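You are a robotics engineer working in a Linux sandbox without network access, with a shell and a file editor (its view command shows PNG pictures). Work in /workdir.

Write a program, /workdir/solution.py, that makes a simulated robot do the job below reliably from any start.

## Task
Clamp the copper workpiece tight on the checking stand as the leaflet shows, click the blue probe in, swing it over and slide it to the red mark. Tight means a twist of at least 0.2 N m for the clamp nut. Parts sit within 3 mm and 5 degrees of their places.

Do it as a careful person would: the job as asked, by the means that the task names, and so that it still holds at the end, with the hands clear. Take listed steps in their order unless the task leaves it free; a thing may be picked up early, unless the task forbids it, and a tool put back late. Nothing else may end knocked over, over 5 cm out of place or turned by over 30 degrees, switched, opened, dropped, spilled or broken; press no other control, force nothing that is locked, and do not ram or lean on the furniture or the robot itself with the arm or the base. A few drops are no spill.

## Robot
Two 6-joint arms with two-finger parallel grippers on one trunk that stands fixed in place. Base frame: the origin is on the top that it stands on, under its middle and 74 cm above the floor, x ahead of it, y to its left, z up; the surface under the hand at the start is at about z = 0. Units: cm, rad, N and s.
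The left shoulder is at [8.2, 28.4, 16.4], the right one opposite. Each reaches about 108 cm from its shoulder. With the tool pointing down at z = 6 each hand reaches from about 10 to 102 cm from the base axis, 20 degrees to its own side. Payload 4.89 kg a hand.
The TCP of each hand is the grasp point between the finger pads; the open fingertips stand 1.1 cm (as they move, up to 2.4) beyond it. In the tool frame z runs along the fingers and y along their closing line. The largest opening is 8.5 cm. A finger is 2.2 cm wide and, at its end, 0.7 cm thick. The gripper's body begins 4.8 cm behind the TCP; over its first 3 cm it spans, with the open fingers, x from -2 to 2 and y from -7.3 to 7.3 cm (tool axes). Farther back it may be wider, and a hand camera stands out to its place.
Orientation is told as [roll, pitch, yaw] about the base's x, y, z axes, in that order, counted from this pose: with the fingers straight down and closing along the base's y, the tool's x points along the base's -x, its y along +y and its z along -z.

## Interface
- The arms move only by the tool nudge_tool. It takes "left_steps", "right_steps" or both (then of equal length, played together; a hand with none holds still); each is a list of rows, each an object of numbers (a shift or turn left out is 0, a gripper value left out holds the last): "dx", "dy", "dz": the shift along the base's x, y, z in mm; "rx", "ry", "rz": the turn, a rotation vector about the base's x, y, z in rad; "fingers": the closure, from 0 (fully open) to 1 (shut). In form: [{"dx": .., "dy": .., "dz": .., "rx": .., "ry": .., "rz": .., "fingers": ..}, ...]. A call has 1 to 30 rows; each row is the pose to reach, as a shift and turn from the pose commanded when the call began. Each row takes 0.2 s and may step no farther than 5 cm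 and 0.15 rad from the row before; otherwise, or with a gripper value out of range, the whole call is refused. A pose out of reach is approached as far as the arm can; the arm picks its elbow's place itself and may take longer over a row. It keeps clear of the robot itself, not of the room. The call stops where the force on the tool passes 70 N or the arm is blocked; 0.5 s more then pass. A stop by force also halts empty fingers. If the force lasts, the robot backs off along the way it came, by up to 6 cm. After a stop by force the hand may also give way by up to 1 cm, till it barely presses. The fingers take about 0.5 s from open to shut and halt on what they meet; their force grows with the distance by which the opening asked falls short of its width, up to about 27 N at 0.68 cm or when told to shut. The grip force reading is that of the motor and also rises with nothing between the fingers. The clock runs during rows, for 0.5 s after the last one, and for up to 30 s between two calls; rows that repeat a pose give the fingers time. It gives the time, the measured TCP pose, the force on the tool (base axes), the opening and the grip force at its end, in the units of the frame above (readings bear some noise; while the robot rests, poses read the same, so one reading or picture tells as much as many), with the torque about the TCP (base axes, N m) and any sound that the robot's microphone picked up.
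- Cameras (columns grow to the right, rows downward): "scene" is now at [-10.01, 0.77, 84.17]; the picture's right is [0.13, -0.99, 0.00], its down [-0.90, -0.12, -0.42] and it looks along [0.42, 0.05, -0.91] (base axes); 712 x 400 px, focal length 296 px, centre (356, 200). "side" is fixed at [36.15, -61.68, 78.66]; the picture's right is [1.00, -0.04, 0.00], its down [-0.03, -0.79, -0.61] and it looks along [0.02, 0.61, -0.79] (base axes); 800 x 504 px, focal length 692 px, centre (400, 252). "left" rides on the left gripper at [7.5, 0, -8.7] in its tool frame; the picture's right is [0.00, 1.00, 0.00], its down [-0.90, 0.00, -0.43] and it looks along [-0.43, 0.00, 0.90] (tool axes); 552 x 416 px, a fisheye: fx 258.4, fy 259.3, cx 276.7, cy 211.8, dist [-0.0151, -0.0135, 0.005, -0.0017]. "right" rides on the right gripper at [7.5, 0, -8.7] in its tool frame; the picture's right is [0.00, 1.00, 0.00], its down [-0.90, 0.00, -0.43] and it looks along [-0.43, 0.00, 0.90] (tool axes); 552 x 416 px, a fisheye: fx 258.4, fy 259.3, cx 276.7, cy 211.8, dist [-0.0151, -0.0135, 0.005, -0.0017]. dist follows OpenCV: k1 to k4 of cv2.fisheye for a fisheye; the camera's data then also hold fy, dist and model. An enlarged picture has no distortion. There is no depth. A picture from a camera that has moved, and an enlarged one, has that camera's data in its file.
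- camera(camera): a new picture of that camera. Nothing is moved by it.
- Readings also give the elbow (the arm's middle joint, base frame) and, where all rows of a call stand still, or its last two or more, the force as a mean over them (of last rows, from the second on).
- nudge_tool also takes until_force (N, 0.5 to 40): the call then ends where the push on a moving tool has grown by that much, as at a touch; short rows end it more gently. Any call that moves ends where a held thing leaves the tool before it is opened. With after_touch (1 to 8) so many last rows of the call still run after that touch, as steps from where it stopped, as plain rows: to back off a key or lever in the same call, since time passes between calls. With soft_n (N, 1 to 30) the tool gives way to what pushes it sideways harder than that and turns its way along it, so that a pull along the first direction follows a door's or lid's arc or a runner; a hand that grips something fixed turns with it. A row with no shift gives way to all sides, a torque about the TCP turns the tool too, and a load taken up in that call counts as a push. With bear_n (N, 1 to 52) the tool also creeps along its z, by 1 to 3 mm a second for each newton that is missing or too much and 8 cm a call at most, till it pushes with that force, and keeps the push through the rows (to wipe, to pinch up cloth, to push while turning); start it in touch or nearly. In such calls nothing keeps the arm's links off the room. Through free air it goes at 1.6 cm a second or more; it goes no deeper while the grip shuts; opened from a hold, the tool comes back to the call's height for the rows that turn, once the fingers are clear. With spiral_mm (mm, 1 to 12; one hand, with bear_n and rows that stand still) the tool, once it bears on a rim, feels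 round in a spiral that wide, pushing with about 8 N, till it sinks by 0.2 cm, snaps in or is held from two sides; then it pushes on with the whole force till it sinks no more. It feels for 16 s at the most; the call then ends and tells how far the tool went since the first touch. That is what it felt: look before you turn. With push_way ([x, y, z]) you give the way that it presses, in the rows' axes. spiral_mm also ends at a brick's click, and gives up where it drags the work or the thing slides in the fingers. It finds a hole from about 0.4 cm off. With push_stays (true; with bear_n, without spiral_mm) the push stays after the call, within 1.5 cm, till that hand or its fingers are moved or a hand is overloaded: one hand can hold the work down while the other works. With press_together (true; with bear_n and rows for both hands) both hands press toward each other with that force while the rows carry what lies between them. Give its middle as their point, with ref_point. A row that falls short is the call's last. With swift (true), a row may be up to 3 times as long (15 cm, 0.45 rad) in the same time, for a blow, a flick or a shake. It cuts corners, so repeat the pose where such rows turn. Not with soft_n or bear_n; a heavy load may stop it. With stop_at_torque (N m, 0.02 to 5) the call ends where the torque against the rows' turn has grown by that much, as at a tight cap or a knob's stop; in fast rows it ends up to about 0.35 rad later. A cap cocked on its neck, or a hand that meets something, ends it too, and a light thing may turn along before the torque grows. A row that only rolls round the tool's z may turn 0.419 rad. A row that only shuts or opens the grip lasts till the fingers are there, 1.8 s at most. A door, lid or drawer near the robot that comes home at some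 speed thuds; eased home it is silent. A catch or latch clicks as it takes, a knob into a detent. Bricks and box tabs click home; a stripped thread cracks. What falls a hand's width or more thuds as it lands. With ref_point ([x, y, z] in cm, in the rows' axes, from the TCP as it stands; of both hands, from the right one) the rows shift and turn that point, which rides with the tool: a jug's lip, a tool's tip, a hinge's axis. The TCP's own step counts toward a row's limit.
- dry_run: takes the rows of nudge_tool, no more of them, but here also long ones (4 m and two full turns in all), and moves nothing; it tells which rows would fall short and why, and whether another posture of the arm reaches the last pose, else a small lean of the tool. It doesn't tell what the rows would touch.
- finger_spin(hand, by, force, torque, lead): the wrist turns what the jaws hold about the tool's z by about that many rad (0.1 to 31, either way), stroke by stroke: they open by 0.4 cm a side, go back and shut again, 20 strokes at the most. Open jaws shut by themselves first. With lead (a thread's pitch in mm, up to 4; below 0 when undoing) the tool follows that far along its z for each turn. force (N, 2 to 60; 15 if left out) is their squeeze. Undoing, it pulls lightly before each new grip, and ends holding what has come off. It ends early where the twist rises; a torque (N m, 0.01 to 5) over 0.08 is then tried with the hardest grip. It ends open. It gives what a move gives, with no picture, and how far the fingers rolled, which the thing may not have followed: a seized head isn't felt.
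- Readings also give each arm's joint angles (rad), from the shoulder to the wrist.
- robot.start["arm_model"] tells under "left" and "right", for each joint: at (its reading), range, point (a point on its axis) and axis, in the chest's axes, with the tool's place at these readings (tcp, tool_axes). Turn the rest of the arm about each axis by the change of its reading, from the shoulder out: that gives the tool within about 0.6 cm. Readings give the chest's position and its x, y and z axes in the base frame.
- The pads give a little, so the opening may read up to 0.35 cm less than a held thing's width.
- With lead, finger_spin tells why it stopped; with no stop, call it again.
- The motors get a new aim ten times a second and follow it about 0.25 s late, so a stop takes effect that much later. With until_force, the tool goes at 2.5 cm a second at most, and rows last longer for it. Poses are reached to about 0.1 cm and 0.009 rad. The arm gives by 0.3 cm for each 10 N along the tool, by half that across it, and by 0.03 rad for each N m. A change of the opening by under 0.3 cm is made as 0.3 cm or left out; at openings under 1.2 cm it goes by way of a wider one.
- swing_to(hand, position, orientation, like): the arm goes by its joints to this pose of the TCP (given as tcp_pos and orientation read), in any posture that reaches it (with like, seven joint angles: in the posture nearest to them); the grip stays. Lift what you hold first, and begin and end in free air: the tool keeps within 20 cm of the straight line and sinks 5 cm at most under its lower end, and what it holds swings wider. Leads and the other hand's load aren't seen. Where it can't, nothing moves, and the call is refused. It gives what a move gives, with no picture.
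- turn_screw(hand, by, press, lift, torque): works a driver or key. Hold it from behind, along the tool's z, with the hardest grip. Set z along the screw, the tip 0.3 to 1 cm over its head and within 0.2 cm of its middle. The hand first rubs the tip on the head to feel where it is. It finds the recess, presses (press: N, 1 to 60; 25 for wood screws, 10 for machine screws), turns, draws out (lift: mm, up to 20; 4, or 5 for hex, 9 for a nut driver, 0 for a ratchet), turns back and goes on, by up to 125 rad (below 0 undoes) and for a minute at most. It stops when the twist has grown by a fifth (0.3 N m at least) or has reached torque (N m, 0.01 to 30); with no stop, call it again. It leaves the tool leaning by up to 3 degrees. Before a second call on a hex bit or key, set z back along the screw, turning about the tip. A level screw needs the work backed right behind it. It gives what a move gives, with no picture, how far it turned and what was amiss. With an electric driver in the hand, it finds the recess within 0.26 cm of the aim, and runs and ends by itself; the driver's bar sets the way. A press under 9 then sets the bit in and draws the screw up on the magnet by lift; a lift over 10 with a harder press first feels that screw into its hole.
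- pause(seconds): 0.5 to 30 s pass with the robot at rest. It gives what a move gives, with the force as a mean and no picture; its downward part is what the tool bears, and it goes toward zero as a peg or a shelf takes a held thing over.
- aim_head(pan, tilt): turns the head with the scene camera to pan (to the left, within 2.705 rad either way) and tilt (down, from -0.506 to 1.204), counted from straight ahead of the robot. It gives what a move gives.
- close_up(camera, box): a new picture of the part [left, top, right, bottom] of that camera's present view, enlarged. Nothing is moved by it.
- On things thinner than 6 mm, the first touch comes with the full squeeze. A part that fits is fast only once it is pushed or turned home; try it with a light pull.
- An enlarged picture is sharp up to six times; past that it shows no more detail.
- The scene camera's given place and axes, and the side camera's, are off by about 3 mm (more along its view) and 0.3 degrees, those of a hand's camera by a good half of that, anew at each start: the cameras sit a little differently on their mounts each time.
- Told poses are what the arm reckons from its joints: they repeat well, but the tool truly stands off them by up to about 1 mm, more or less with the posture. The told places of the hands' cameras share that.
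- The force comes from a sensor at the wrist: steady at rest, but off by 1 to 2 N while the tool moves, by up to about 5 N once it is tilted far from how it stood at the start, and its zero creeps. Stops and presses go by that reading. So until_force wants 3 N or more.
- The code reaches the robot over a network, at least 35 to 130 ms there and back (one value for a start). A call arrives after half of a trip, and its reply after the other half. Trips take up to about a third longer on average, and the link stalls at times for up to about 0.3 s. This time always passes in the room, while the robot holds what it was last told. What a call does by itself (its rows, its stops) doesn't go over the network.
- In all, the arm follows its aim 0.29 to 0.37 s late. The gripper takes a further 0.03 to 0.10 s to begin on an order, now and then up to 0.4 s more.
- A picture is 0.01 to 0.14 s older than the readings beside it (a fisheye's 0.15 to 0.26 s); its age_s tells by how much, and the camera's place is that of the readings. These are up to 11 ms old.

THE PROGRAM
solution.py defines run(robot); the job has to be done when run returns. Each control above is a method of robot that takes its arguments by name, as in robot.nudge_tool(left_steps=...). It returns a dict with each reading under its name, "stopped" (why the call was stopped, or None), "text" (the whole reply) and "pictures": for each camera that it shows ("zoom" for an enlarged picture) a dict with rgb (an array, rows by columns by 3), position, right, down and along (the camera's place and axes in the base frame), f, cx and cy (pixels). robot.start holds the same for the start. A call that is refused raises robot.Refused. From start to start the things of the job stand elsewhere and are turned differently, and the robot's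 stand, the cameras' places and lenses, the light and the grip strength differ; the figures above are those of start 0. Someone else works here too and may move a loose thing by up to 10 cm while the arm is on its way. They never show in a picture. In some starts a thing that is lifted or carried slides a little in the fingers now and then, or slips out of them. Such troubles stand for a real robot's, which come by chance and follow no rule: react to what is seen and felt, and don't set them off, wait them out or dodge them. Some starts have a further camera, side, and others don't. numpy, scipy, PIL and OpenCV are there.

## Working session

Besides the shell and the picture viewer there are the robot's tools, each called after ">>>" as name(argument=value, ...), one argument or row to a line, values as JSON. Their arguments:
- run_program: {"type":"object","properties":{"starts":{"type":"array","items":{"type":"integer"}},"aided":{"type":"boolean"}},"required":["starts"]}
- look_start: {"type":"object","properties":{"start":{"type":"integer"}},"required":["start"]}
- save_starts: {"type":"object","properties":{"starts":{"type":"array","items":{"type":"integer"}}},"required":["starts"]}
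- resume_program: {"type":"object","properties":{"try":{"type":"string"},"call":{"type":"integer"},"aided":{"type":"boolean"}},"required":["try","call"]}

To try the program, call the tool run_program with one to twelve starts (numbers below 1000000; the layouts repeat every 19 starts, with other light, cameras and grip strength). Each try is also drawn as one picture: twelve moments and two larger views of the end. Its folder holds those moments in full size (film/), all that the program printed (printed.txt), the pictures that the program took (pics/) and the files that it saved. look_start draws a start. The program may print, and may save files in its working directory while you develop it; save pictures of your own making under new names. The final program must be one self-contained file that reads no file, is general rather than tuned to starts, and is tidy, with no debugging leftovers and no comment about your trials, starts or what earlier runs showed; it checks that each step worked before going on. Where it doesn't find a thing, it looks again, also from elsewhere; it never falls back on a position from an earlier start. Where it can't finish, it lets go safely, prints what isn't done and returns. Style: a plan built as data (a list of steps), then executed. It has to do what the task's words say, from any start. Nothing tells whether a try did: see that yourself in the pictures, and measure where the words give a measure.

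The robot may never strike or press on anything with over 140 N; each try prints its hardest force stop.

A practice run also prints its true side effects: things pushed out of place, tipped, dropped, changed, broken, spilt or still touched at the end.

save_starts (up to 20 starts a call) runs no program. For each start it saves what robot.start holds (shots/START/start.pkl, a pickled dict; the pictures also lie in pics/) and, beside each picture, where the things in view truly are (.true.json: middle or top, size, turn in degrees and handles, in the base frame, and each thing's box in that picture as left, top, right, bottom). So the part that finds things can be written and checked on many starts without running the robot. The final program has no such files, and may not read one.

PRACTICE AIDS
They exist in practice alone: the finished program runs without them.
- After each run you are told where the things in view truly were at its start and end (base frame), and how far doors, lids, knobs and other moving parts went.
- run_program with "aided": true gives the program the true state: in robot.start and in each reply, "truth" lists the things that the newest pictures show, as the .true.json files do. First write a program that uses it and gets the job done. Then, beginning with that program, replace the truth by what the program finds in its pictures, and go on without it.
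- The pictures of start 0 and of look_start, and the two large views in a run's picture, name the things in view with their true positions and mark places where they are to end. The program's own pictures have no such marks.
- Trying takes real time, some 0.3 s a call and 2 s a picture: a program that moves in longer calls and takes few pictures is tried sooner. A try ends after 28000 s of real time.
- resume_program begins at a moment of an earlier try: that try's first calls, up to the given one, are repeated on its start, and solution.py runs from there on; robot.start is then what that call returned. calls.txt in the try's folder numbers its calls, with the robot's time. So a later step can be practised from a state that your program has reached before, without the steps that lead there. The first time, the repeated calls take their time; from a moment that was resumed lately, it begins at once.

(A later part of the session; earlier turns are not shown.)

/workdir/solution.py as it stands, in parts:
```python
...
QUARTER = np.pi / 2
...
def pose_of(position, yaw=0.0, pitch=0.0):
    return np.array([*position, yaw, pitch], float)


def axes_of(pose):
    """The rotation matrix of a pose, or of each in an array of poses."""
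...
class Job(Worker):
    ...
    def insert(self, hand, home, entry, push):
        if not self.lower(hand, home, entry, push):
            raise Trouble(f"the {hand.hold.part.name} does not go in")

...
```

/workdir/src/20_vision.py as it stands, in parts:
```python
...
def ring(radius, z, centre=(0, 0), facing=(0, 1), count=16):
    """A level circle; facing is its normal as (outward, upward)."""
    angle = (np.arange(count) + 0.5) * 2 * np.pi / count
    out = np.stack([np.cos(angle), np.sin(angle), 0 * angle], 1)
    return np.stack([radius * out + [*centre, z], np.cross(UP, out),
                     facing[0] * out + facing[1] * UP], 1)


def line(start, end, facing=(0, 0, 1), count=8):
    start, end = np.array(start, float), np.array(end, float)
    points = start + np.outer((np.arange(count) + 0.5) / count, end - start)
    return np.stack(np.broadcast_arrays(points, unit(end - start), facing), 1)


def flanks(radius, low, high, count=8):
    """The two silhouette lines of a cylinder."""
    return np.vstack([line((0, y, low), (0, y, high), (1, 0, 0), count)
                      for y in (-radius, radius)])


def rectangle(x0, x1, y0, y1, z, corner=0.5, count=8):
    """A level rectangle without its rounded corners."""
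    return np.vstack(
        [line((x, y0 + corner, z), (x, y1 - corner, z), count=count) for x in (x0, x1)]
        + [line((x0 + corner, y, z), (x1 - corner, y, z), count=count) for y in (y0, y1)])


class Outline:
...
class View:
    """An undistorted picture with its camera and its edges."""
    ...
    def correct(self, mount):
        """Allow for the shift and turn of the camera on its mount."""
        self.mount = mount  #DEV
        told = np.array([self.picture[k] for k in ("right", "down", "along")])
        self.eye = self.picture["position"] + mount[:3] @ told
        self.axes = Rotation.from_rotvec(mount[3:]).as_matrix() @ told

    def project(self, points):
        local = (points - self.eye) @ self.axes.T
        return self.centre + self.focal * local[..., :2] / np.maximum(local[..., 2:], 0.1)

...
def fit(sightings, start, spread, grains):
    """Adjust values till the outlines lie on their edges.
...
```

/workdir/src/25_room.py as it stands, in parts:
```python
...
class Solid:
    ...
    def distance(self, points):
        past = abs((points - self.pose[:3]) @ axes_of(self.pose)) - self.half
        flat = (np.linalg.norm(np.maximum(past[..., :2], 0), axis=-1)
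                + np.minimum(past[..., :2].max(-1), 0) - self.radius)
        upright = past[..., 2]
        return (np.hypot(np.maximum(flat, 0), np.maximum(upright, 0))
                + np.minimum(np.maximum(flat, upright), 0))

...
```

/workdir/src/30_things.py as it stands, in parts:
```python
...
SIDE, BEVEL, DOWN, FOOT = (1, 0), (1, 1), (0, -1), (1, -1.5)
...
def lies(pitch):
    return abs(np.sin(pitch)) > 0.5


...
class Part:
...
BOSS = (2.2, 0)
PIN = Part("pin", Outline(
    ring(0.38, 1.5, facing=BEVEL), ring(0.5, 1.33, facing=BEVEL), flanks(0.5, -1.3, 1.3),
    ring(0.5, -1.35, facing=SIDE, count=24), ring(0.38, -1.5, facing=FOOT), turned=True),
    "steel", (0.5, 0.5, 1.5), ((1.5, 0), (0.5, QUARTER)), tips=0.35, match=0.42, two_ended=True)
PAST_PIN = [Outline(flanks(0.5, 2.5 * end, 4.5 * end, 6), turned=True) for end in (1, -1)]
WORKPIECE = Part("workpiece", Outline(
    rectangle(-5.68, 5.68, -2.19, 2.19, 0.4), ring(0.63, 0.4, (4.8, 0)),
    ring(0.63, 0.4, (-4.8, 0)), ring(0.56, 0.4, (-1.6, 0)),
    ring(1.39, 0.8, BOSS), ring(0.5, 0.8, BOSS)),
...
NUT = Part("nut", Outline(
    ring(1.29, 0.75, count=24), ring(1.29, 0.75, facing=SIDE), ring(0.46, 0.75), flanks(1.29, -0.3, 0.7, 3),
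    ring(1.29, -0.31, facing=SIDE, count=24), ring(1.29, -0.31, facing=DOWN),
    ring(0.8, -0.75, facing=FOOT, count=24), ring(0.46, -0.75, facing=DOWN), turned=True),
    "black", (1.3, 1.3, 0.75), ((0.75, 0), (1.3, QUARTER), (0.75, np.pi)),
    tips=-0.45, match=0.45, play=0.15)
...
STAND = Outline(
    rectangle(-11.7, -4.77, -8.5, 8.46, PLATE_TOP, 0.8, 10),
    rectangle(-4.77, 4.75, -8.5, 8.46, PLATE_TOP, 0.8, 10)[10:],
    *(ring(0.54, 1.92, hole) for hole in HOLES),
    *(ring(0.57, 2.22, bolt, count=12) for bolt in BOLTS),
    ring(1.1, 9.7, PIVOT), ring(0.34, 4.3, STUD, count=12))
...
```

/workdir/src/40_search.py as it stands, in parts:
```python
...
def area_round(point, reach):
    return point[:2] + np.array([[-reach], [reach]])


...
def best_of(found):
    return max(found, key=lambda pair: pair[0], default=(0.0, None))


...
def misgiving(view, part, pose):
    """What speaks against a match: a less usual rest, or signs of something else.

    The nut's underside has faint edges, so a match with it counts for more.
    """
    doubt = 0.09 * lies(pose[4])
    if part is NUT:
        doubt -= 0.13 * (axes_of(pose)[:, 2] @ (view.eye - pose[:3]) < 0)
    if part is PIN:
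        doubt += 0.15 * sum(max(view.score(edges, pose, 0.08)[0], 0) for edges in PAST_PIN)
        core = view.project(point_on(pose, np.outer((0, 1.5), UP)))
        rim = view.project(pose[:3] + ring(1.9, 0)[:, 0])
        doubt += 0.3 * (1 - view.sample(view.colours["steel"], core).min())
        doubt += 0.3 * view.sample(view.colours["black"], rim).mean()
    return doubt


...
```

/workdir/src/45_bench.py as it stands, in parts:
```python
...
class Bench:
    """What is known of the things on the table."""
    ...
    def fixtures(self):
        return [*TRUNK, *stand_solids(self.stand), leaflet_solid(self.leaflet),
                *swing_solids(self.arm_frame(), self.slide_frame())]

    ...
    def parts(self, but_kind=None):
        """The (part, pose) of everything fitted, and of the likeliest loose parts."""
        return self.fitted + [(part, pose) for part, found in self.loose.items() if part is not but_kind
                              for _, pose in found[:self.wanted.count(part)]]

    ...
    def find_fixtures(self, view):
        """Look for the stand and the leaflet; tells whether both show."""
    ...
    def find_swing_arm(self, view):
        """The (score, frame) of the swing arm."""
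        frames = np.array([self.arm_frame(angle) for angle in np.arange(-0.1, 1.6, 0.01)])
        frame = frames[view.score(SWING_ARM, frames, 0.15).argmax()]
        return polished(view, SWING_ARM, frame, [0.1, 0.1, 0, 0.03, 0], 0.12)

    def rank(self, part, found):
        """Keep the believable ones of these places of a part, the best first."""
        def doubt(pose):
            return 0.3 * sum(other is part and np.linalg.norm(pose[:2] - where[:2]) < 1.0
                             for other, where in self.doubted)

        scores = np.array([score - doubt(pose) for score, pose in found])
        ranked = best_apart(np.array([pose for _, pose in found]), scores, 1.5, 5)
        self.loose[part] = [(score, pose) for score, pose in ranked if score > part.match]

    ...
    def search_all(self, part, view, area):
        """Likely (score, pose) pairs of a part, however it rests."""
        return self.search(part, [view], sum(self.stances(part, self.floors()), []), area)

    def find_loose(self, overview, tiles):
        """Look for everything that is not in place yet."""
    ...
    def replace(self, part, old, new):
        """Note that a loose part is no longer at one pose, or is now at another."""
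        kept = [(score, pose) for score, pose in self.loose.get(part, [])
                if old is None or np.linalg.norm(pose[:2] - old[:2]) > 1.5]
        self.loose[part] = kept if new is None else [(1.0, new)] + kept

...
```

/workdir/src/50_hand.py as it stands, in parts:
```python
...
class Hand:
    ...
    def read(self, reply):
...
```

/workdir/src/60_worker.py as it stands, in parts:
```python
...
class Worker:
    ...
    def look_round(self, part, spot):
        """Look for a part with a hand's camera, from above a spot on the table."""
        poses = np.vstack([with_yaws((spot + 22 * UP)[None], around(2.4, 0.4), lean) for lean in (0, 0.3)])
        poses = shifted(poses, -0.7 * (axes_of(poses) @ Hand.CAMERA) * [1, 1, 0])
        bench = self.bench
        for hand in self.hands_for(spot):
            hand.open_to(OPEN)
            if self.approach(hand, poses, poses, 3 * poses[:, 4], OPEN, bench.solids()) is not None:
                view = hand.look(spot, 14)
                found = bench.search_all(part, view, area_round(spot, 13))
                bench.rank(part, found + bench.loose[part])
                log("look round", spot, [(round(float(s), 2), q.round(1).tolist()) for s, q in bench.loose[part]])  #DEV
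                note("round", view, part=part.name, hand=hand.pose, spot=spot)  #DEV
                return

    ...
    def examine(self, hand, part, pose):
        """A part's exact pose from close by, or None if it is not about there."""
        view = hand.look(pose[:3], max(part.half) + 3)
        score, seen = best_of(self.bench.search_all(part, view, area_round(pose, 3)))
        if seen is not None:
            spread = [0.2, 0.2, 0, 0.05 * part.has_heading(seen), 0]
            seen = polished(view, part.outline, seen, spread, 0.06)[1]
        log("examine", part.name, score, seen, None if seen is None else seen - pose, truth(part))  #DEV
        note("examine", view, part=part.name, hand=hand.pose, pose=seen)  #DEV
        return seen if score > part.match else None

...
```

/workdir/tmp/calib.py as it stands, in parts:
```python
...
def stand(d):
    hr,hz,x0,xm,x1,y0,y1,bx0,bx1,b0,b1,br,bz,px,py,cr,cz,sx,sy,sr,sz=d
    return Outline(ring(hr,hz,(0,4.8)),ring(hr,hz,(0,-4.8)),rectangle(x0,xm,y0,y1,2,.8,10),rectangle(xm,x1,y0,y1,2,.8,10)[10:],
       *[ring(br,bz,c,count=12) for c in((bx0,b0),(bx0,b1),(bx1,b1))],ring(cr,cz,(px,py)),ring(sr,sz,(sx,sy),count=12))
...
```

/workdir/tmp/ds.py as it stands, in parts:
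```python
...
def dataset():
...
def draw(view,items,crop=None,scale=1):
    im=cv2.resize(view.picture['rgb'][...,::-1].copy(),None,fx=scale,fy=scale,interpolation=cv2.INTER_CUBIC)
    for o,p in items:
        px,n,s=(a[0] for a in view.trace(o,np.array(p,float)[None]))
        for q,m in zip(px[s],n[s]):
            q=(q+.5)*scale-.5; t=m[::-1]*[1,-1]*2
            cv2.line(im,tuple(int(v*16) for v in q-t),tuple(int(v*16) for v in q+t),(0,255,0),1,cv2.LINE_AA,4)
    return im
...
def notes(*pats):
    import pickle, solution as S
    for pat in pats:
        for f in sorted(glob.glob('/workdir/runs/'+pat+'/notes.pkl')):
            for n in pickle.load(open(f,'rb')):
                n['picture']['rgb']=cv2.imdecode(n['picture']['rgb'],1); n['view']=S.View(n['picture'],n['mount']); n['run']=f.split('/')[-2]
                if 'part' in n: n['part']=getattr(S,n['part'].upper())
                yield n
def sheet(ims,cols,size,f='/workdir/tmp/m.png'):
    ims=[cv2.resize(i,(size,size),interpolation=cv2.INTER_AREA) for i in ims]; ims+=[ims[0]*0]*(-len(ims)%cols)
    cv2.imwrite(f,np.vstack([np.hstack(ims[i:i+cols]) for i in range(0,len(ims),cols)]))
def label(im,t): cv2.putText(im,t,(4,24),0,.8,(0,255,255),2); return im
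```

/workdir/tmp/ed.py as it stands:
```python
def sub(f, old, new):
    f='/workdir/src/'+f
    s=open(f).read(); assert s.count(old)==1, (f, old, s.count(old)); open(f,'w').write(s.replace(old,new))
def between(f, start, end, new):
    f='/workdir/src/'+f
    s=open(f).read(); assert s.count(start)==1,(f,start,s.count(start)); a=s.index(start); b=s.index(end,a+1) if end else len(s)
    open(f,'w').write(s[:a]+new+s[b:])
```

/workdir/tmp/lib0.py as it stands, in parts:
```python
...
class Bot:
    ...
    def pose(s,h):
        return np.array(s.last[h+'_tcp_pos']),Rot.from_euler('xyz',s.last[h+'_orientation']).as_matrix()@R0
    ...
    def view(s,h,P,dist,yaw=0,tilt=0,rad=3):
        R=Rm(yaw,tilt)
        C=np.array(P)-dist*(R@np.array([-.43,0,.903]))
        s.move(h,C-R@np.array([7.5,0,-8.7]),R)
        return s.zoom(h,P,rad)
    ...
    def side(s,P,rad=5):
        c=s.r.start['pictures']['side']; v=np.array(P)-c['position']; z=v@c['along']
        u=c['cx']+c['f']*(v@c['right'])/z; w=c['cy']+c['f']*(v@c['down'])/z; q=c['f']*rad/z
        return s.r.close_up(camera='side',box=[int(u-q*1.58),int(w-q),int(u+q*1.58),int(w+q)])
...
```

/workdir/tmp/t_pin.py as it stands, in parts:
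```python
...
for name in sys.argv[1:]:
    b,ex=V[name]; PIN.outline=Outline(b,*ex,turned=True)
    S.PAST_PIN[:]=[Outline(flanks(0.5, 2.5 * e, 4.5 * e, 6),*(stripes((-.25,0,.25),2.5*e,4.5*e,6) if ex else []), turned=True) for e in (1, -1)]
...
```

```bash
cd /workdir; python - <<'E'
s=open('tmp/t_pin.py').read()
a=s.index("V={"); b=s.index("data=[]")
s=s[:a]+'''def bars(ys,lo,hi,n): return [line((0,y,lo),(0,y,hi),(1,0,0),n) for y in ys]
def ends(zs,n): return [line((0,-.35,z*e),(0,.35,z*e),(1,0,0),n) for z in zs for e in (1,-1)]
cap=[ring(.45,1.42*e,facing=SIDE,count=16) for e in (1,-1)]
V={'a':(bars((-.5,-.25,0,.25,.5),-1.3,1.3,8)+ends((1.35,1.5),4),.12),
'b':(bars((-.75,-.5,-.25,0,.25,.5,.75),-1.2,1.2,6)+ends((1.35,1.5,1.7),3),.16),
'c':(bars((-.7,-.5,-.25,.25,.5,.7),-1.2,1.2,6)+ends((1.35,1.55),4),.12),
'd':(bars((-.5,-.25,.25,.5),-1.2,1.2,8)+ends((1.35,1.55),4),.16),
'e':(bars((-.75,-.5,-.25,.25,.5,.75),-1.2,1.2,6)+ends((1.3,1.6),4),.22),
'f':(bars((-.75,-.5,-.25,.25,.5,.75),-1.2,1.2,6)+[ring(.4,1.5*e,facing=(1,2*e)) for e in (1,-1)]+[ring(.5,1.33*e,facing=(1,.3*e)) for e in (1,-1)],.16),
}
'''+s[b:]
a=s.index("    b,ex=V[name]"); b=s.index("    out={}")
s=s[:a]+'''    PIN.outline=Outline(*V[name][0],turned=True); PIN.grain=V[name][1]
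    S.PAST_PIN[:]=[Outline(*bars((-.5,0,.5),2.2*e,4.2*e,6), turned=True) for e in (1, -1)]
'''+s[b:]
open('tmp/t_pin.py','w').write(s)
E
export OMP_NUM_THREADS=1 OPENBLAS_NUM_THREADS=1; (timeout 500 python tmp/t_pin.py a b e > tmp/o1 2>&1 &  timeout 500 python tmp/t_pin.py c d f > tmp/o2 2>&1; wait); cat tmp/o1 tmp/o2 | cut -c1-200
```

```text
a 84.93738126754761
  101 0.39(+0.1,+0.1) 0.44(+0.1,-0.2) 0.56(+0.1,-0.2) 0.49(+0.2,-0.1) 0.53(-0.1,-0.1) 0.26(+0.7,-0.1) 0.44(-0.4,+0.1) | false []
  120 0.39(+0.2,-0.0) 0.53(+0.0,-0.3) 0.57(-0.0,-0.3) 0.50(+0.1,-0.3) 0.53(-0.2,-0.2) 0.31(+0.5,-0.1) 0.42(-0.6,-0.2) | false []
  139 0.33(+0.1,-0.0) 0.51(+0.0,-0.3) 0.56(-0.0,-0.3) 0.51(+0.1,-0.2) 0.50(-0.2,-0.2) 0.27(+0.4,-0.2) 0.41(-0.6,+0.0) | false [(0.33, [26.0, -28.0]), (0.26, [69.0, 11.0]), (0.26, [26.0, -28.0]), (0.25
  158 0.37(+0.1,+0.0) 0.50(+0.1,-0.2) 0.57(+0.0,-0.2) 0.51(+0.1,-0.2) 0.54(-0.1,-0.2) 0.29(+0.4,-0.3) 0.41(-0.5,-0.0) | false [(0.31, [26.0, -28.0]), (0.3, [26.0, -28.0]), (0.27, [27.0, 17.0]), (0.22,
  63 0.23(+0.1,+0.2) 0.41(+0.1,-0.2) 0.51(+0.0,-0.2) 0.47(+0.1,-0.2) 0.44(-0.2,-0.2) 0.30(+0.4,-0.1) 0.33(-0.5,-0.0) | false [(0.33, [25.0, 4.0]), (0.24, [26.0, -28.0]), (0.24, [26.0, -28.0]), (0.23, 
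  82 0.41(+0.0,+0.0) 0.53(+0.1,-0.2) 0.54(+0.0,+0.0) 0.51(+0.2,+0.2) 0.52(-0.2,-0.1) 0.29(+0.7,-0.1) 0.51(-0.6,-0.1) | false []
  40 0.60(-0.0,-0.9) 0.56(-0.1,-0.9) 0.51(-0.1,-0.4) 0.57(+0.1,-0.2) 0.58(+0.1,-0.2) 0.44(-0.3,+0.2) 0.44(-0.3,+0.2) | false []
b 88.3553786277771
  101 0.37(+0.1,+0.4) 0.46(+0.1,-0.2) 0.50(+0.1,-0.2) 0.38(+0.2,-0.1) 0.39(-0.0,+0.1) 0.29(+0.6,-0.1) 0.28(-0.4,+0.3) | false []
  120 0.42(+0.1,-0.3) 0.38(-0.0,-0.3) 0.48(-0.1,-0.3) 0.37(-0.1,-0.3) 0.33(-0.3,-0.4) 0.25(+0.4,+0.3) 0.31(-0.5,-0.2) | false []
  139 0.33(-0.1,-0.4) 0.41(-0.0,-0.2) 0.47(-0.1,-0.3) 0.42(-0.1,-0.2) 0.40(-0.2,-0.1) 0.29(+0.3,-0.2) 0.27(-0.5,+0.3) | false [(0.29, [26.0, -28.0]), (0.28, [22.0, 2.0]), (0.28, [22.0, 2.0]), (0.27, [
  158 0.41(+0.1,-0.2) 0.38(+0.0,-0.2) 0.48(-0.1,-0.3) 0.42(+0.0,-0.2) 0.41(-0.1,-0.1) 0.26(+0.5,-0.2) 0.28(-0.4,-0.2) | false [(0.32, [22.0, 2.0]), (0.32, [22.0, 2.0]), (0.31, [26.0, -28.0]), (0.26, [
  63 0.28(+0.1,-0.2) 0.37(+0.1,-0.2) 0.44(-0.1,-0.3) 0.38(+0.1,-0.1) 0.36(-0.2,-0.2) 0.26(+0.4,-0.1) 0.28(-0.4,-0.2) | false [(0.29, [26.0, -28.0]), (0.25, [26.0, -28.0]), (0.24, [42.0, 12.0]), (0.22,
  82 0.42(+0.0,+0.3) 0.42(+0.1,-0.2) 0.47(-0.0,-0.2) 0.33(+0.0,+0.1) 0.38(-0.2,-0.0) 0.23(+0.5,-0.1) 0.27(-0.6,+0.2) | false []
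  40 0.56(+0.1,-0.8) 0.55(+0.1,-0.8) 0.49(-0.0,-0.3) 0.51(+0.0,-0.2) 0.52(+0.1,-0.2) 0.37(-0.5,-0.6) 0.38(-0.5,-0.6) | false []
e 108.98501181602478
  101 0.34(-0.0,-0.0) 0.40(+0.1,-0.2) 0.41(+0.0,-0.4) 0.33(+0.1,-0.1) 0.30(-0.0,+0.1) 0.28(+0.6,-0.1) 0.22(+0.1,-0.6) | false []
  120 0.33(-0.0,-0.4) 0.37(-0.1,-0.2) 0.38(-0.1,-0.5) 0.32(-0.0,-0.2) 0.29(-0.2,-0.0) 0.23(+0.5,-0.1) 0.25(-0.4,-0.2) | false []
  139 0.36(-0.1,+0.1) 0.40(-0.1,-0.4) 0.40(-0.2,-0.4) 0.36(-0.1,-0.2) 0.30(-0.2,-0.0) 0.25(+0.4,-0.2) 0.22(-0.1,-0.5) | false [(0.33, [26.0, -28.0]), (0.33, [22.0, 2.0]), (0.31, [42.0, -29.0]), (0.29,
  158 0.33(-0.0,-0.5) 0.40(-0.1,-0.1) 0.41(-0.1,-0.3) 0.36(-0.0,-0.2) 0.27(-0.3,+0.0) 0.26(+0.5,-0.1) 0.27(-0.6,+0.3) | false [(0.35, [22.0, 2.0]), (0.33, [22.0, 2.0]), (0.32, [42.0, -29.0]), (0.32, [
  63 0.31(+0.1,-0.4) 0.32(-0.0,-0.3) 0.42(-0.1,-0.3) 0.34(-0.0,-0.1) 0.27(-0.1,-0.0) 0.26(+0.4,-0.1) 0.17(-0.5,+1.6) | false [(0.35, [42.0, 12.0]), (0.34, [42.0, -29.0]), (0.34, [26.0, -28.0]), (0.33,
  82 0.32(+0.2,-0.6) 0.38(-0.0,-0.2) 0.44(-0.1,-0.3) 0.29(+0.1,-0.0) 0.30(-0.1,+0.2) 0.27(+0.5,+0.1) 0.27(-0.4,-0.1) | false []
  40 0.52(-0.0,-0.8) 0.48(-0.0,-0.8) 0.52(-0.1,-0.3) 0.46(-0.1,-0.4) 0.47(-0.0,-0.4) 0.35(-0.6,+0.1) 0.42(-0.5,-0.6) | false []
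c 85.94889163970947
  101 0.39(+0.2,+0.2) 0.51(+0.1,-0.2) 0.61(+0.1,-0.2) 0.42(+0.2,-0.1) 0.40(-0.1,-0.3) 0.37(+0.6,+0.1) 0.29(-0.3,+0.3) | false []
  120 0.44(+0.1,-0.3) 0.49(-0.0,-0.3) 0.61(-0.0,-0.3) 0.46(+0.1,-0.3) 0.41(-0.2,-0.4) 0.37(+0.5,-0.1) 0.35(-0.5,+0.3) | false []
  139 0.33(+0.0,+0.1) 0.49(-0.1,-0.3) 0.57(-0.0,-0.3) 0.51(+0.2,+0.0) 0.39(-0.2,-0.4) 0.34(+0.3,-0.2) 0.28(-0.5,+0.3) | false [(0.32, [26.0, -28.0]), (0.28, [26.0, -28.0]), (0.26, [22.0, 2.0]), (0.25,
  158 0.41(+0.0,-0.2) 0.47(+0.0,-0.3) 0.58(-0.0,-0.3) 0.51(+0.2,+0.0) 0.38(-0.3,-0.4) 0.31(+0.5,-0.3) 0.32(-0.5,+0.3) | false [(0.31, [26.0, -28.0]), (0.28, [22.0, 2.0]), (0.25, [22.0, 2.0]), (0.24, [
  63 0.27(+0.2,-0.4) 0.39(+0.0,-0.2) 0.51(-0.0,-0.3) 0.47(+0.2,+0.1) 0.34(-0.1,-0.4) 0.31(+0.4,-0.2) 0.33(-0.5,+0.3) | false [(0.26, [42.0, 12.0]), (0.25, [25.0, 4.0]), (0.24, [47.0, 8.0]), (0.24, [26
  82 0.50(+0.2,+0.2) 0.51(+0.0,-0.2) 0.61(+0.0,-0.2) 0.49(+0.3,-0.1) 0.40(-0.1,-0.3) 0.32(+0.5,+0.1) 0.26(-0.3,-0.4) | false []
  40 0.53(-0.0,-0.6) 0.51(-0.1,-0.6) 0.53(-0.0,-0.2) 0.57(-0.1,-0.2) 0.60(-0.0,-0.2) 0.38(-0.5,-0.6) 0.39(-0.5,-0.7) | false []
d 88.35874485969543
  101 0.43(+0.0,+0.2) 0.49(+0.1,-0.2) 0.41(-0.0,+0.2) 0.50(+0.2,+0.2) 0.39(-0.0,+0.1) 0.42(+0.6,+0.1) 0.42(-0.3,+0.3) | false []
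  120 0.44(+0.1,+0.0) 0.45(-0.1,+0.0) 0.44(-0.2,+0.0) 0.50(+0.1,-0.2) 0.34(-0.2,+0.0) 0.38(+0.5,-0.1) 0.40(-0.5,+0.2) | false []
  139 0.42(+0.0,+0.0) 0.45(-0.1,+0.0) 0.49(-0.0,-0.4) 0.53(+0.0,-0.2) 0.31(-0.2,-0.0) 0.38(+0.4,+0.0) 0.43(-0.5,+0.3) | false [(0.36, [25.0, 4.0]), (0.36, [25.0, 4.0]), (0.33, [47.0, -34.0]), (0.32, [
  158 0.47(+0.0,+0.0) 0.44(+0.0,+0.1) 0.40(-0.1,+0.1) 0.53(+0.1,-0.2) 0.33(-0.1,+0.0) 0.38(+0.4,+0.0) 0.26(-0.5,-0.1) | false [(0.34, [47.0, -34.0]), (0.34, [47.0, -34.0]), (0.34, [47.0, -34.0]), (0.3
  63 0.34(+0.1,+0.1) 0.41(+0.0,+0.1) 0.52(-0.1,-0.3) 0.49(+0.1,+0.1) 0.44(-0.2,-0.4) 0.37(+0.4,+0.1) 0.44(-0.4,+0.3) | false [(0.37, [25.0, 4.0]), (0.37, [25.0, 4.0]), (0.35, [26.0, -28.0]), (0.33, [4
  82 0.48(-0.0,+0.1) 0.45(+0.0,+0.2) 0.44(-0.1,+0.2) 0.47(+0.1,+0.2) 0.43(-0.2,+0.2) 0.43(+0.5,+0.1) 0.43(-0.6,-0.1) | false []
  40 0.55(-0.0,-0.9) 0.65(-0.0,-0.6) 0.41(-0.1,-0.4) 0.49(-0.1,-0.5) 0.53(-0.0,-0.5) 0.50(-0.5,-0.6) 0.51(-0.5,-0.6) | false []
f 102.15526580810547
  101 0.34(+0.0,+0.2) 0.34(+0.1,-0.2) 0.45(+0.1,-0.3) 0.36(+0.1,-0.0) 0.32(-0.1,-0.3) 0.45(+0.3,+0.1) 0.21(-0.3,-0.5) | false []
  120 0.26(+0.2,-0.5) 0.36(-0.0,-0.1) 0.44(-0.0,-0.4) 0.41(+0.0,-0.0) 0.30(-0.2,-0.4) 0.48(+0.2,-0.1) 0.17(-0.3,-0.6) | false []
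  139 0.30(-0.0,+0.1) 0.31(-0.0,-0.2) 0.44(-0.0,-0.0) 0.36(-0.1,-0.2) 0.30(-0.2,-0.4) 0.32(+0.1,-0.1) 0.22(-0.4,-0.7) | false [(0.23, [26.0, -28.0]), (0.23, [23.0, 2.0]), (0.21, [55.0, -37.0]), (0.21,
  158 0.37(+0.0,+0.0) 0.32(-0.0,-0.2) 0.45(-0.0,+0.0) 0.41(+0.0,-0.2) 0.30(-0.1,-0.4) 0.45(+0.2,-0.0) 0.18(-0.3,-0.6) | false [(0.26, [26.0, -28.0]), (0.21, [42.0, 10.0]), (0.2, [67.0, 11.0]), (0.19, 
  63 0.29(-0.0,+0.1) 0.34(-0.0,+0.1) 0.41(-0.0,+0.0) 0.32(+0.0,-0.0) 0.27(+0.0,-0.1) 0.43(+0.1,+0.0) 0.18(-0.3,-0.6) | false [(0.2, [42.0, 12.0]), (0.19, [26.0, -28.0]), (0.16, [43.0, -13.0]), (0.15, 
  82 0.34(-0.0,+0.2) 0.40(+0.1,-0.1) 0.48(+0.0,-0.2) 0.33(+0.1,+0.1) 0.31(-0.2,-0.3) 0.44(+0.1,+0.1) 0.19(-0.4,-0.5) | false []
  40 0.52(-0.0,-0.6) 0.40(-0.0,-0.7) 0.47(-0.1,-0.3) 0.44(-0.0,-0.2) 0.49(+0.0,-0.2) 0.28(-0.5,-0.6) 0.29(-0.5,-0.6) | false []
```

```bash
cd /workdir; cat > tmp/e1.py <<'E'
import sys; sys.path.insert(0,'tmp')
from ed import *
sub('20_vision.py','''def rectangle(''','''def shading(radius, low, high, count=10):
    """Lines of light and shade along a cylinder, which show when it is seen from the side."""
    return np.vstack([line((radius * np.cos(a), radius * np.sin(a), low),
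                           (radius * np.cos(a), radius * np.sin(a), high), (1, 0, -1), count)
                      for a in (-0.64, -0.2, 0.2, 0.64)])


def rectangle(''')
between('30_things.py','PIN = Part(','WORKPIECE = Part','''PIN = Part("pin", Outline(
    ring(0.38, 1.5, facing=BEVEL), ring(0.5, 1.33, facing=BEVEL), flanks(0.5, -1.3, 1.3),
    shading(0.5, -1.3, 1.3), ring(0.5, -1.35, facing=SIDE, count=24), ring(0.38, -1.5, facing=FOOT),
    turned=True),
    "steel", (0.5, 0.5, 1.5), ((1.5, 0), (0.5, QUARTER)), tips=0.35, match=0.42, two_ended=True)
PAST_PIN = [Outline(flanks(0.5, *span, 6), shading(0.5, *span, 4), turned=True)
            for span in ((2.5, 4.5), (-4.5, -2.5))]
''')
between('40_search.py','    """What speaks against a match','        doubt += 0.15 * sum','''    """What speaks against a match: a less usual rest, or signs of something else.

    The nut's underside and a lying pin have faint edges, so a match counts for more.
    """
    doubt = (-0.04 if part is PIN else 0.09) * lies(pose[4])
    if part is NUT:
        doubt -= 0.13 * (axes_of(pose)[:, 2] @ (view.eye - pose[:3]) < 0)
    if part is PIN:
''')
sub('45_bench.py','for _, pose in found[:self.wanted.count(part)]]','for score, pose in found[:self.wanted.count(part)] if score > part.match]')
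sub('45_bench.py','"""Keep the believable ones of these places of a part, the best first."""','"""Keep those of these places of a part that are worth a closer look, the best first."""')
sub('45_bench.py','in ranked if score > part.match]','in ranked if score > part.match - 0.1]')
sub('60_worker.py','bench.rank(part, found + bench.loose[part])','bench.rank(part, [pair for pair in found if pair[0] > part.match] + bench.loose[part])')
sub('60_worker.py','''        score, seen = best_of(self.bench.search_all(part, view, area_round(pose, 3)))
''','''        score, seen = best_of((score + 0.12 * max(1 - np.linalg.norm((seen - pose)[:3]), 0) - 0.06, seen)
                              for score, seen in self.bench.search_all(part, view, area_round(pose, 3)))
''')
E
python tmp/e1.py; sh tmp/build.sh; cat tmp/t_bench.py; cat > tmp/t_survey.py <<'E'
import sys,time; sys.path[:0]=['.','tmp']
from ds import *
from solution import *
def cases():
    for d in dataset():
        yield d['n'],d['truth'],d['over'],d['tiles'],None
    for r in sorted(glob.glob('runs/038*')):
        N=[n for n in notes(r[5:]) if n['kind'] in('tile','over')]
        yield int(r.split('start')[1]),N[0]['all'],N[6]['picture'],[n['picture'] for n in N[:6]],N[0]['mount']
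for i,(n,T,over,tiles,mount) in enumerate(cases()):
    if i%2!=int(sys.argv[1]): continue
    t0=time.time(); B=Bench(); ov=View(over); B.find_fixtures(ov)
    if mount is None:
        w=[t for t in T if t['name']=='clamp washer'][0]['centre']; st=pose_of((w[0]-3.27,w[1]-15.48,0))
        def sighting(m): ov.correct(m); return [(ov,STAND,st)]
        mount=fit(sighting,np.zeros(6),[.3,.3,.5]+[.005]*3,(.35,.2,.15))
    ov.correct(mount); B.find_fixtures(ov); B.swing=B.find_swing_arm(ov)[1][3]-B.stand[3]
    B.find_loose(ov,[View(p,mount) for p in tiles])
    out=[]
    for P,f in B.loose.items():
        C=np.array([t['centre'] for t in T if t['name'].endswith(P.name)])
        out.append(P.name[:4]+' '+' '.join('%.2f%s%s'%(s,'L' if lies(p[4]) else 'I' if p[4] else '', '' if np.linalg.norm(C-p[:3],axis=1).min()<.7 else '!(%d,%d)'%tuple(p[:2].round())) for s,p in f))
    print(n,n%19,'%.0fs'%(time.time()-t0),' | '.join(out),flush=True)
E
export OMP_NUM_THREADS=1 OPENBLAS_NUM_THREADS=1; (timeout 540 python tmp/t_survey.py 0 > tmp/o1 2>&1 &  timeout 540 python tmp/t_survey.py 1 > tmp/o2 2>&1; wait); cat tmp/o1 tmp/o2 | cut -c1-260
```

```text
import sys; sys.path[:0]=['/workdir','/workdir/tmp']
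from solution import *; from ds import *
import time,pickle
np.set_printoptions(suppress=True,linewidth=200,precision=2)
names={PIN:'locating pin',WORKPIECE:'copper test workpiece',WASHER:'clamp washer',NUT:'clamp nut',PROBE:'gauging probe'}
M=pickle.load(open('tmp/mounts.pkl','rb')); B={}
for s in dataset():
    t0=time.time(); b=Bench(); o=View(s['over']); b.find_fixtures(o)
    st=moved(M[s['n'],'right'][:5],(8.25,.5,0))
    def sight(m): o.correct(m); return [(o,STAND,st)]
    m=fit(sight,np.zeros(6),[.3,.3,.5,.005,.005,.005],(.35,.2,.15)); o.correct(m)
    b.find_fixtures(o); e=b.stand-st; b.stand=st
    sc,fr,tr=b.find_swing_arm(o); b.swing=fr[3]-st[3]
    b.find_loose(o,[View(p,m) for p in s['tiles']]); B[s['n']]=b
    out='%d %.0fs sw %.2f %.0f %.1f wood %d'%(s['n'],time.time()-t0,sc,np.degrees(b.swing),tr,len(b.wood))
    for part,C in b.loose.items():
        T=[np.array(t['centre']) for t in s['truth'] if t['name']==names[part]]
        def d(p): return min(np.linalg.norm(p[:2]-t[:2]) for t in T)
        out+=' | %s '%part.name[:3]+' '.join('%.2f%s%s'%(sc,'L'*int(p[4]>0),'*%.1f'%d(p) if d(p)<1.2 else '') for sc,p in C)
    print(out)
    if s['n']==19: print([(w.pose,w.half) for w in b.wood])
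19 0 35s work 0.65 | prob 0.83 | nut 0.95 | wash 0.96 | pin 0.72 0.55 0.34L!(25,-22)
20 1 22s work 0.68 | prob 0.87 | nut 0.90 | wash 0.84 | pin 0.70 0.61
23 4 37s work 0.75 0.35!(15,10) | prob 0.89 | nut 0.93 | wash 0.96 | pin 0.74 0.38L!(30,2) 0.37L!(17,-27) 0.35L!(44,7)
27 8 35s work 0.71 | prob 0.80 | nut 0.83 | wash 0.87 | pin 0.54 0.49 0.34L!(44,2)
29 10 35s work 0.64 | prob 0.84 | nut 0.76 | wash 0.92 | pin 0.66 0.55 0.37L!(30,2)
32 13 34s work 0.71 0.36!(37,22) | prob 0.88 | nut 0.97 | wash 1.05 | pin 0.70 0.38 0.33L!(17,-28) 0.32L!(20,14)
35 16 20s work 0.79 0.36!(15,12) | prob 0.90 | nut 0.93 | wash 0.88 | pin 0.65 0.63
101 6 35s work 0.78 0.34!(27,20) | prob 0.88 | nut 0.81 | wash 0.89 | pin 0.49L 0.46 0.36L!(26,-28) 0.36L!(28,17) 0.35L!(25,-17)
139 6 35s work 0.74 | prob 0.89 | nut 0.77 | wash 0.85 | pin 0.55 0.47L 0.35L!(39,2) 0.35L!(40,2) 0.32L!(27,-30)
63 6 34s work 0.72 0.34!(27,20) | prob 0.84 | nut 0.81 | wash 0.89 | pin 0.54 0.41L 0.33L!(27,17) 0.33L!(40,2)
25 6 39s work 0.72 0.33!(27,20) | prob 0.89 | nut 0.81 | wash 0.88 | pin 0.59L 0.57 0.39L!(39,2) 0.37L!(28,17) 0.35L!(26,17)
21 2 19s work 0.79 0.37!(21,13) | prob 0.90 | nut 0.98 | wash 1.00 | pin 0.71 0.71
26 7 28s work 0.74 | prob 0.90 | nut 0.54L!(11,0) 0.50L!(68,28) 0.48L!(55,27) 0.46L!(60,27) 0.46L!(47,-26) | wash 0.94 | pin 0.66 0.65
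28 9 38s work 0.76 0.35!(29,16) | prob 0.88 | nut 0.70 | wash 0.88 | pin 0.69 0.47L!(25,4) 0.39L!(45,2) 0.37L!(44,2) 0.34!(34,-1)
30 11 19s work 0.80 0.32!(23,22) | prob 0.91 | nut 0.81 | wash 0.95 | pin 0.74 0.66
34 15 20s work 0.71 | prob 0.86 | nut 0.69 | wash 0.83 | pin 0.70 0.65
37 18 21s work 0.68 | prob 0.84 | nut 0.96 | wash 0.84 | pin 0.61 0.58
120 6 40s work 0.74 | prob 0.88 | nut 0.73 | wash 0.83 | pin 0.48L 0.47 0.39L!(20,4) 0.38L!(26,-28) 0.37L!(27,17)
158 6 34s work 0.73 0.34!(27,20) | prob 0.86 | nut 0.75 | wash 0.86 | pin 0.54L 0.48 0.37L!(39,2) 0.34L!(26,-28) 0.32L!(27,16)
82 6 39s work 0.79 0.33!(27,20) | prob 0.88 | nut 0.79 | wash 0.90 | pin 0.54L 0.46 0.38L!(26,-28) 0.36L!(17,-27) 0.36L!(27,17)
```

```bash
cd /workdir; python - <<'E'
s=open('tmp/t_survey.py').read()
s=s.replace("    if i%2!=int(sys.argv[1]): continue","    if (n not in map(int,sys.argv[2:])) if sys.argv[2:] else i%2!=int(sys.argv[1]): continue")
s=s.replace("    print(n,n%19","""    if sys.argv[2:]:
        ims=[]; V=[View(p,mount) for p in tiles]
        C=[pose_of(t['centre']) for t in T if t['name'].endswith('pin')]
        for s,p in B.loose[PIN]+[(0,c) for c in C]:
            print('   ',round(s,2),p,'dist',min(so.distance(p[:3]) for so in B.wood+B.fixtures()).round(2))
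            v=max(V,key=lambda v:np.minimum(v.project(p[:3]),np.array(v.rgb.shape[1::-1])-v.project(p[:3])).min())
            im=draw(v,[(PIN.outline,p)] if s else [],scale=2); x,y=(2*v.project(p[:3])).astype(int); r=110
            ims.append(label(np.pad(im,((r,r),(r,r),(0,0)))[y:y+2*r,x:x+2*r].copy(),'%d %.2f'%(n,s)))
        ALL+=(ims+[ims[0]*0]*7)[:7]; sheet(ALL,7,220)
    print(n,n%19""")
s=s.replace("def cases","ALL=[]\ndef cases")
open('tmp/t_survey.py','w').write(s)
E
timeout 500 python tmp/t_survey.py 0 23 28 32 25 | cut -c1-200
```

```text
    0.59 [ 22.04 -12.59   0.5   -0.49   1.57] dist 2.49
    0.57 [41.4  12.15  1.5   0.    0.  ] dist 3.87
    0.39 [38.8   2.14  0.5   0.01  1.57] dist 0.56
    0.37 [27.81 17.08  0.5   0.17  1.57] dist 5.21
    0.35 [26.25 16.57  0.5   0.02  1.57] dist 3.98
    0 [41.4 12.3  1.5  0.   0. ] dist 4.02
    0 [ 22.  -12.5   0.5   0.    0. ] dist 2.53
25 6 34s work 0.72 0.33!(27,20) | prob 0.89 | nut 0.81 | wash 0.88 | pin 0.59L 0.57 0.39L!(39,2) 0.37L!(28,17) 0.35L!(26,17)
    0.74 [26.07 -9.77  1.5   0.    0.  ] dist 3.46
    0.38 [29.8   1.9   0.5  -1.57  1.57] dist -0.27
    0.37 [ 16.76 -27.42   0.5    0.31   1.57] dist 5.62
    0.35 [43.84  7.17  0.5   0.12  1.57] dist 0.53
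    0 [26.1 -9.7  1.5  0.   0. ] dist 3.43
    0 [41.1  7.8  1.5  0.   0. ] dist 0.89
23 4 34s work 0.75 0.35!(15,10) | prob 0.89 | nut 0.93 | wash 0.96 | pin 0.74 0.38L!(30,2) 0.37L!(17,-27) 0.35L!(44,7)
    0.69 [23.08 -6.31  1.5   0.    0.  ] dist 6.45
    0.47 [25.38  4.49  0.5  -1.58  1.57] dist 0.52
    0.39 [45.41  2.14  0.5  -0.03  1.57] dist 0.56
    0.37 [43.66  2.16  0.5  -0.    1.57] dist 0.54
    0.34 [33.94 -1.12  1.5   0.    0.  ] dist 0.36
    0 [ 29.5 -20.8   1.5   0.    0. ] dist 2.38
    0 [23.1 -6.2  1.5  0.   0. ] dist 6.43
28 9 34s work 0.76 0.35!(29,16) | prob 0.88 | nut 0.70 | wash 0.88 | pin 0.69 0.47L!(25,4) 0.39L!(45,2) 0.37L!(44,2) 0.34!(34,-1)
    0.7 [ 23.27 -18.29   1.5    0.     0.  ] dist 3.17
    0.38 [37.7  -3.14  1.5   0.    0.  ] dist 1.72
    0.33 [ 16.62 -27.61   0.5    0.31   1.57] dist 5.38
    0.32 [20.06 13.81  0.5   1.48  1.57] dist 0.36
    0 [ 23.3 -18.2   1.5   0.    0. ] dist 3.2
    0 [37.7 -3.1  1.5  0.   0. ] dist 1.73
32 13 29s work 0.71 0.36!(37,22) | prob 0.88 | nut 0.97 | wash 1.05 | pin 0.70 0.38 0.33L!(17,-28) 0.32L!(20,14)
```

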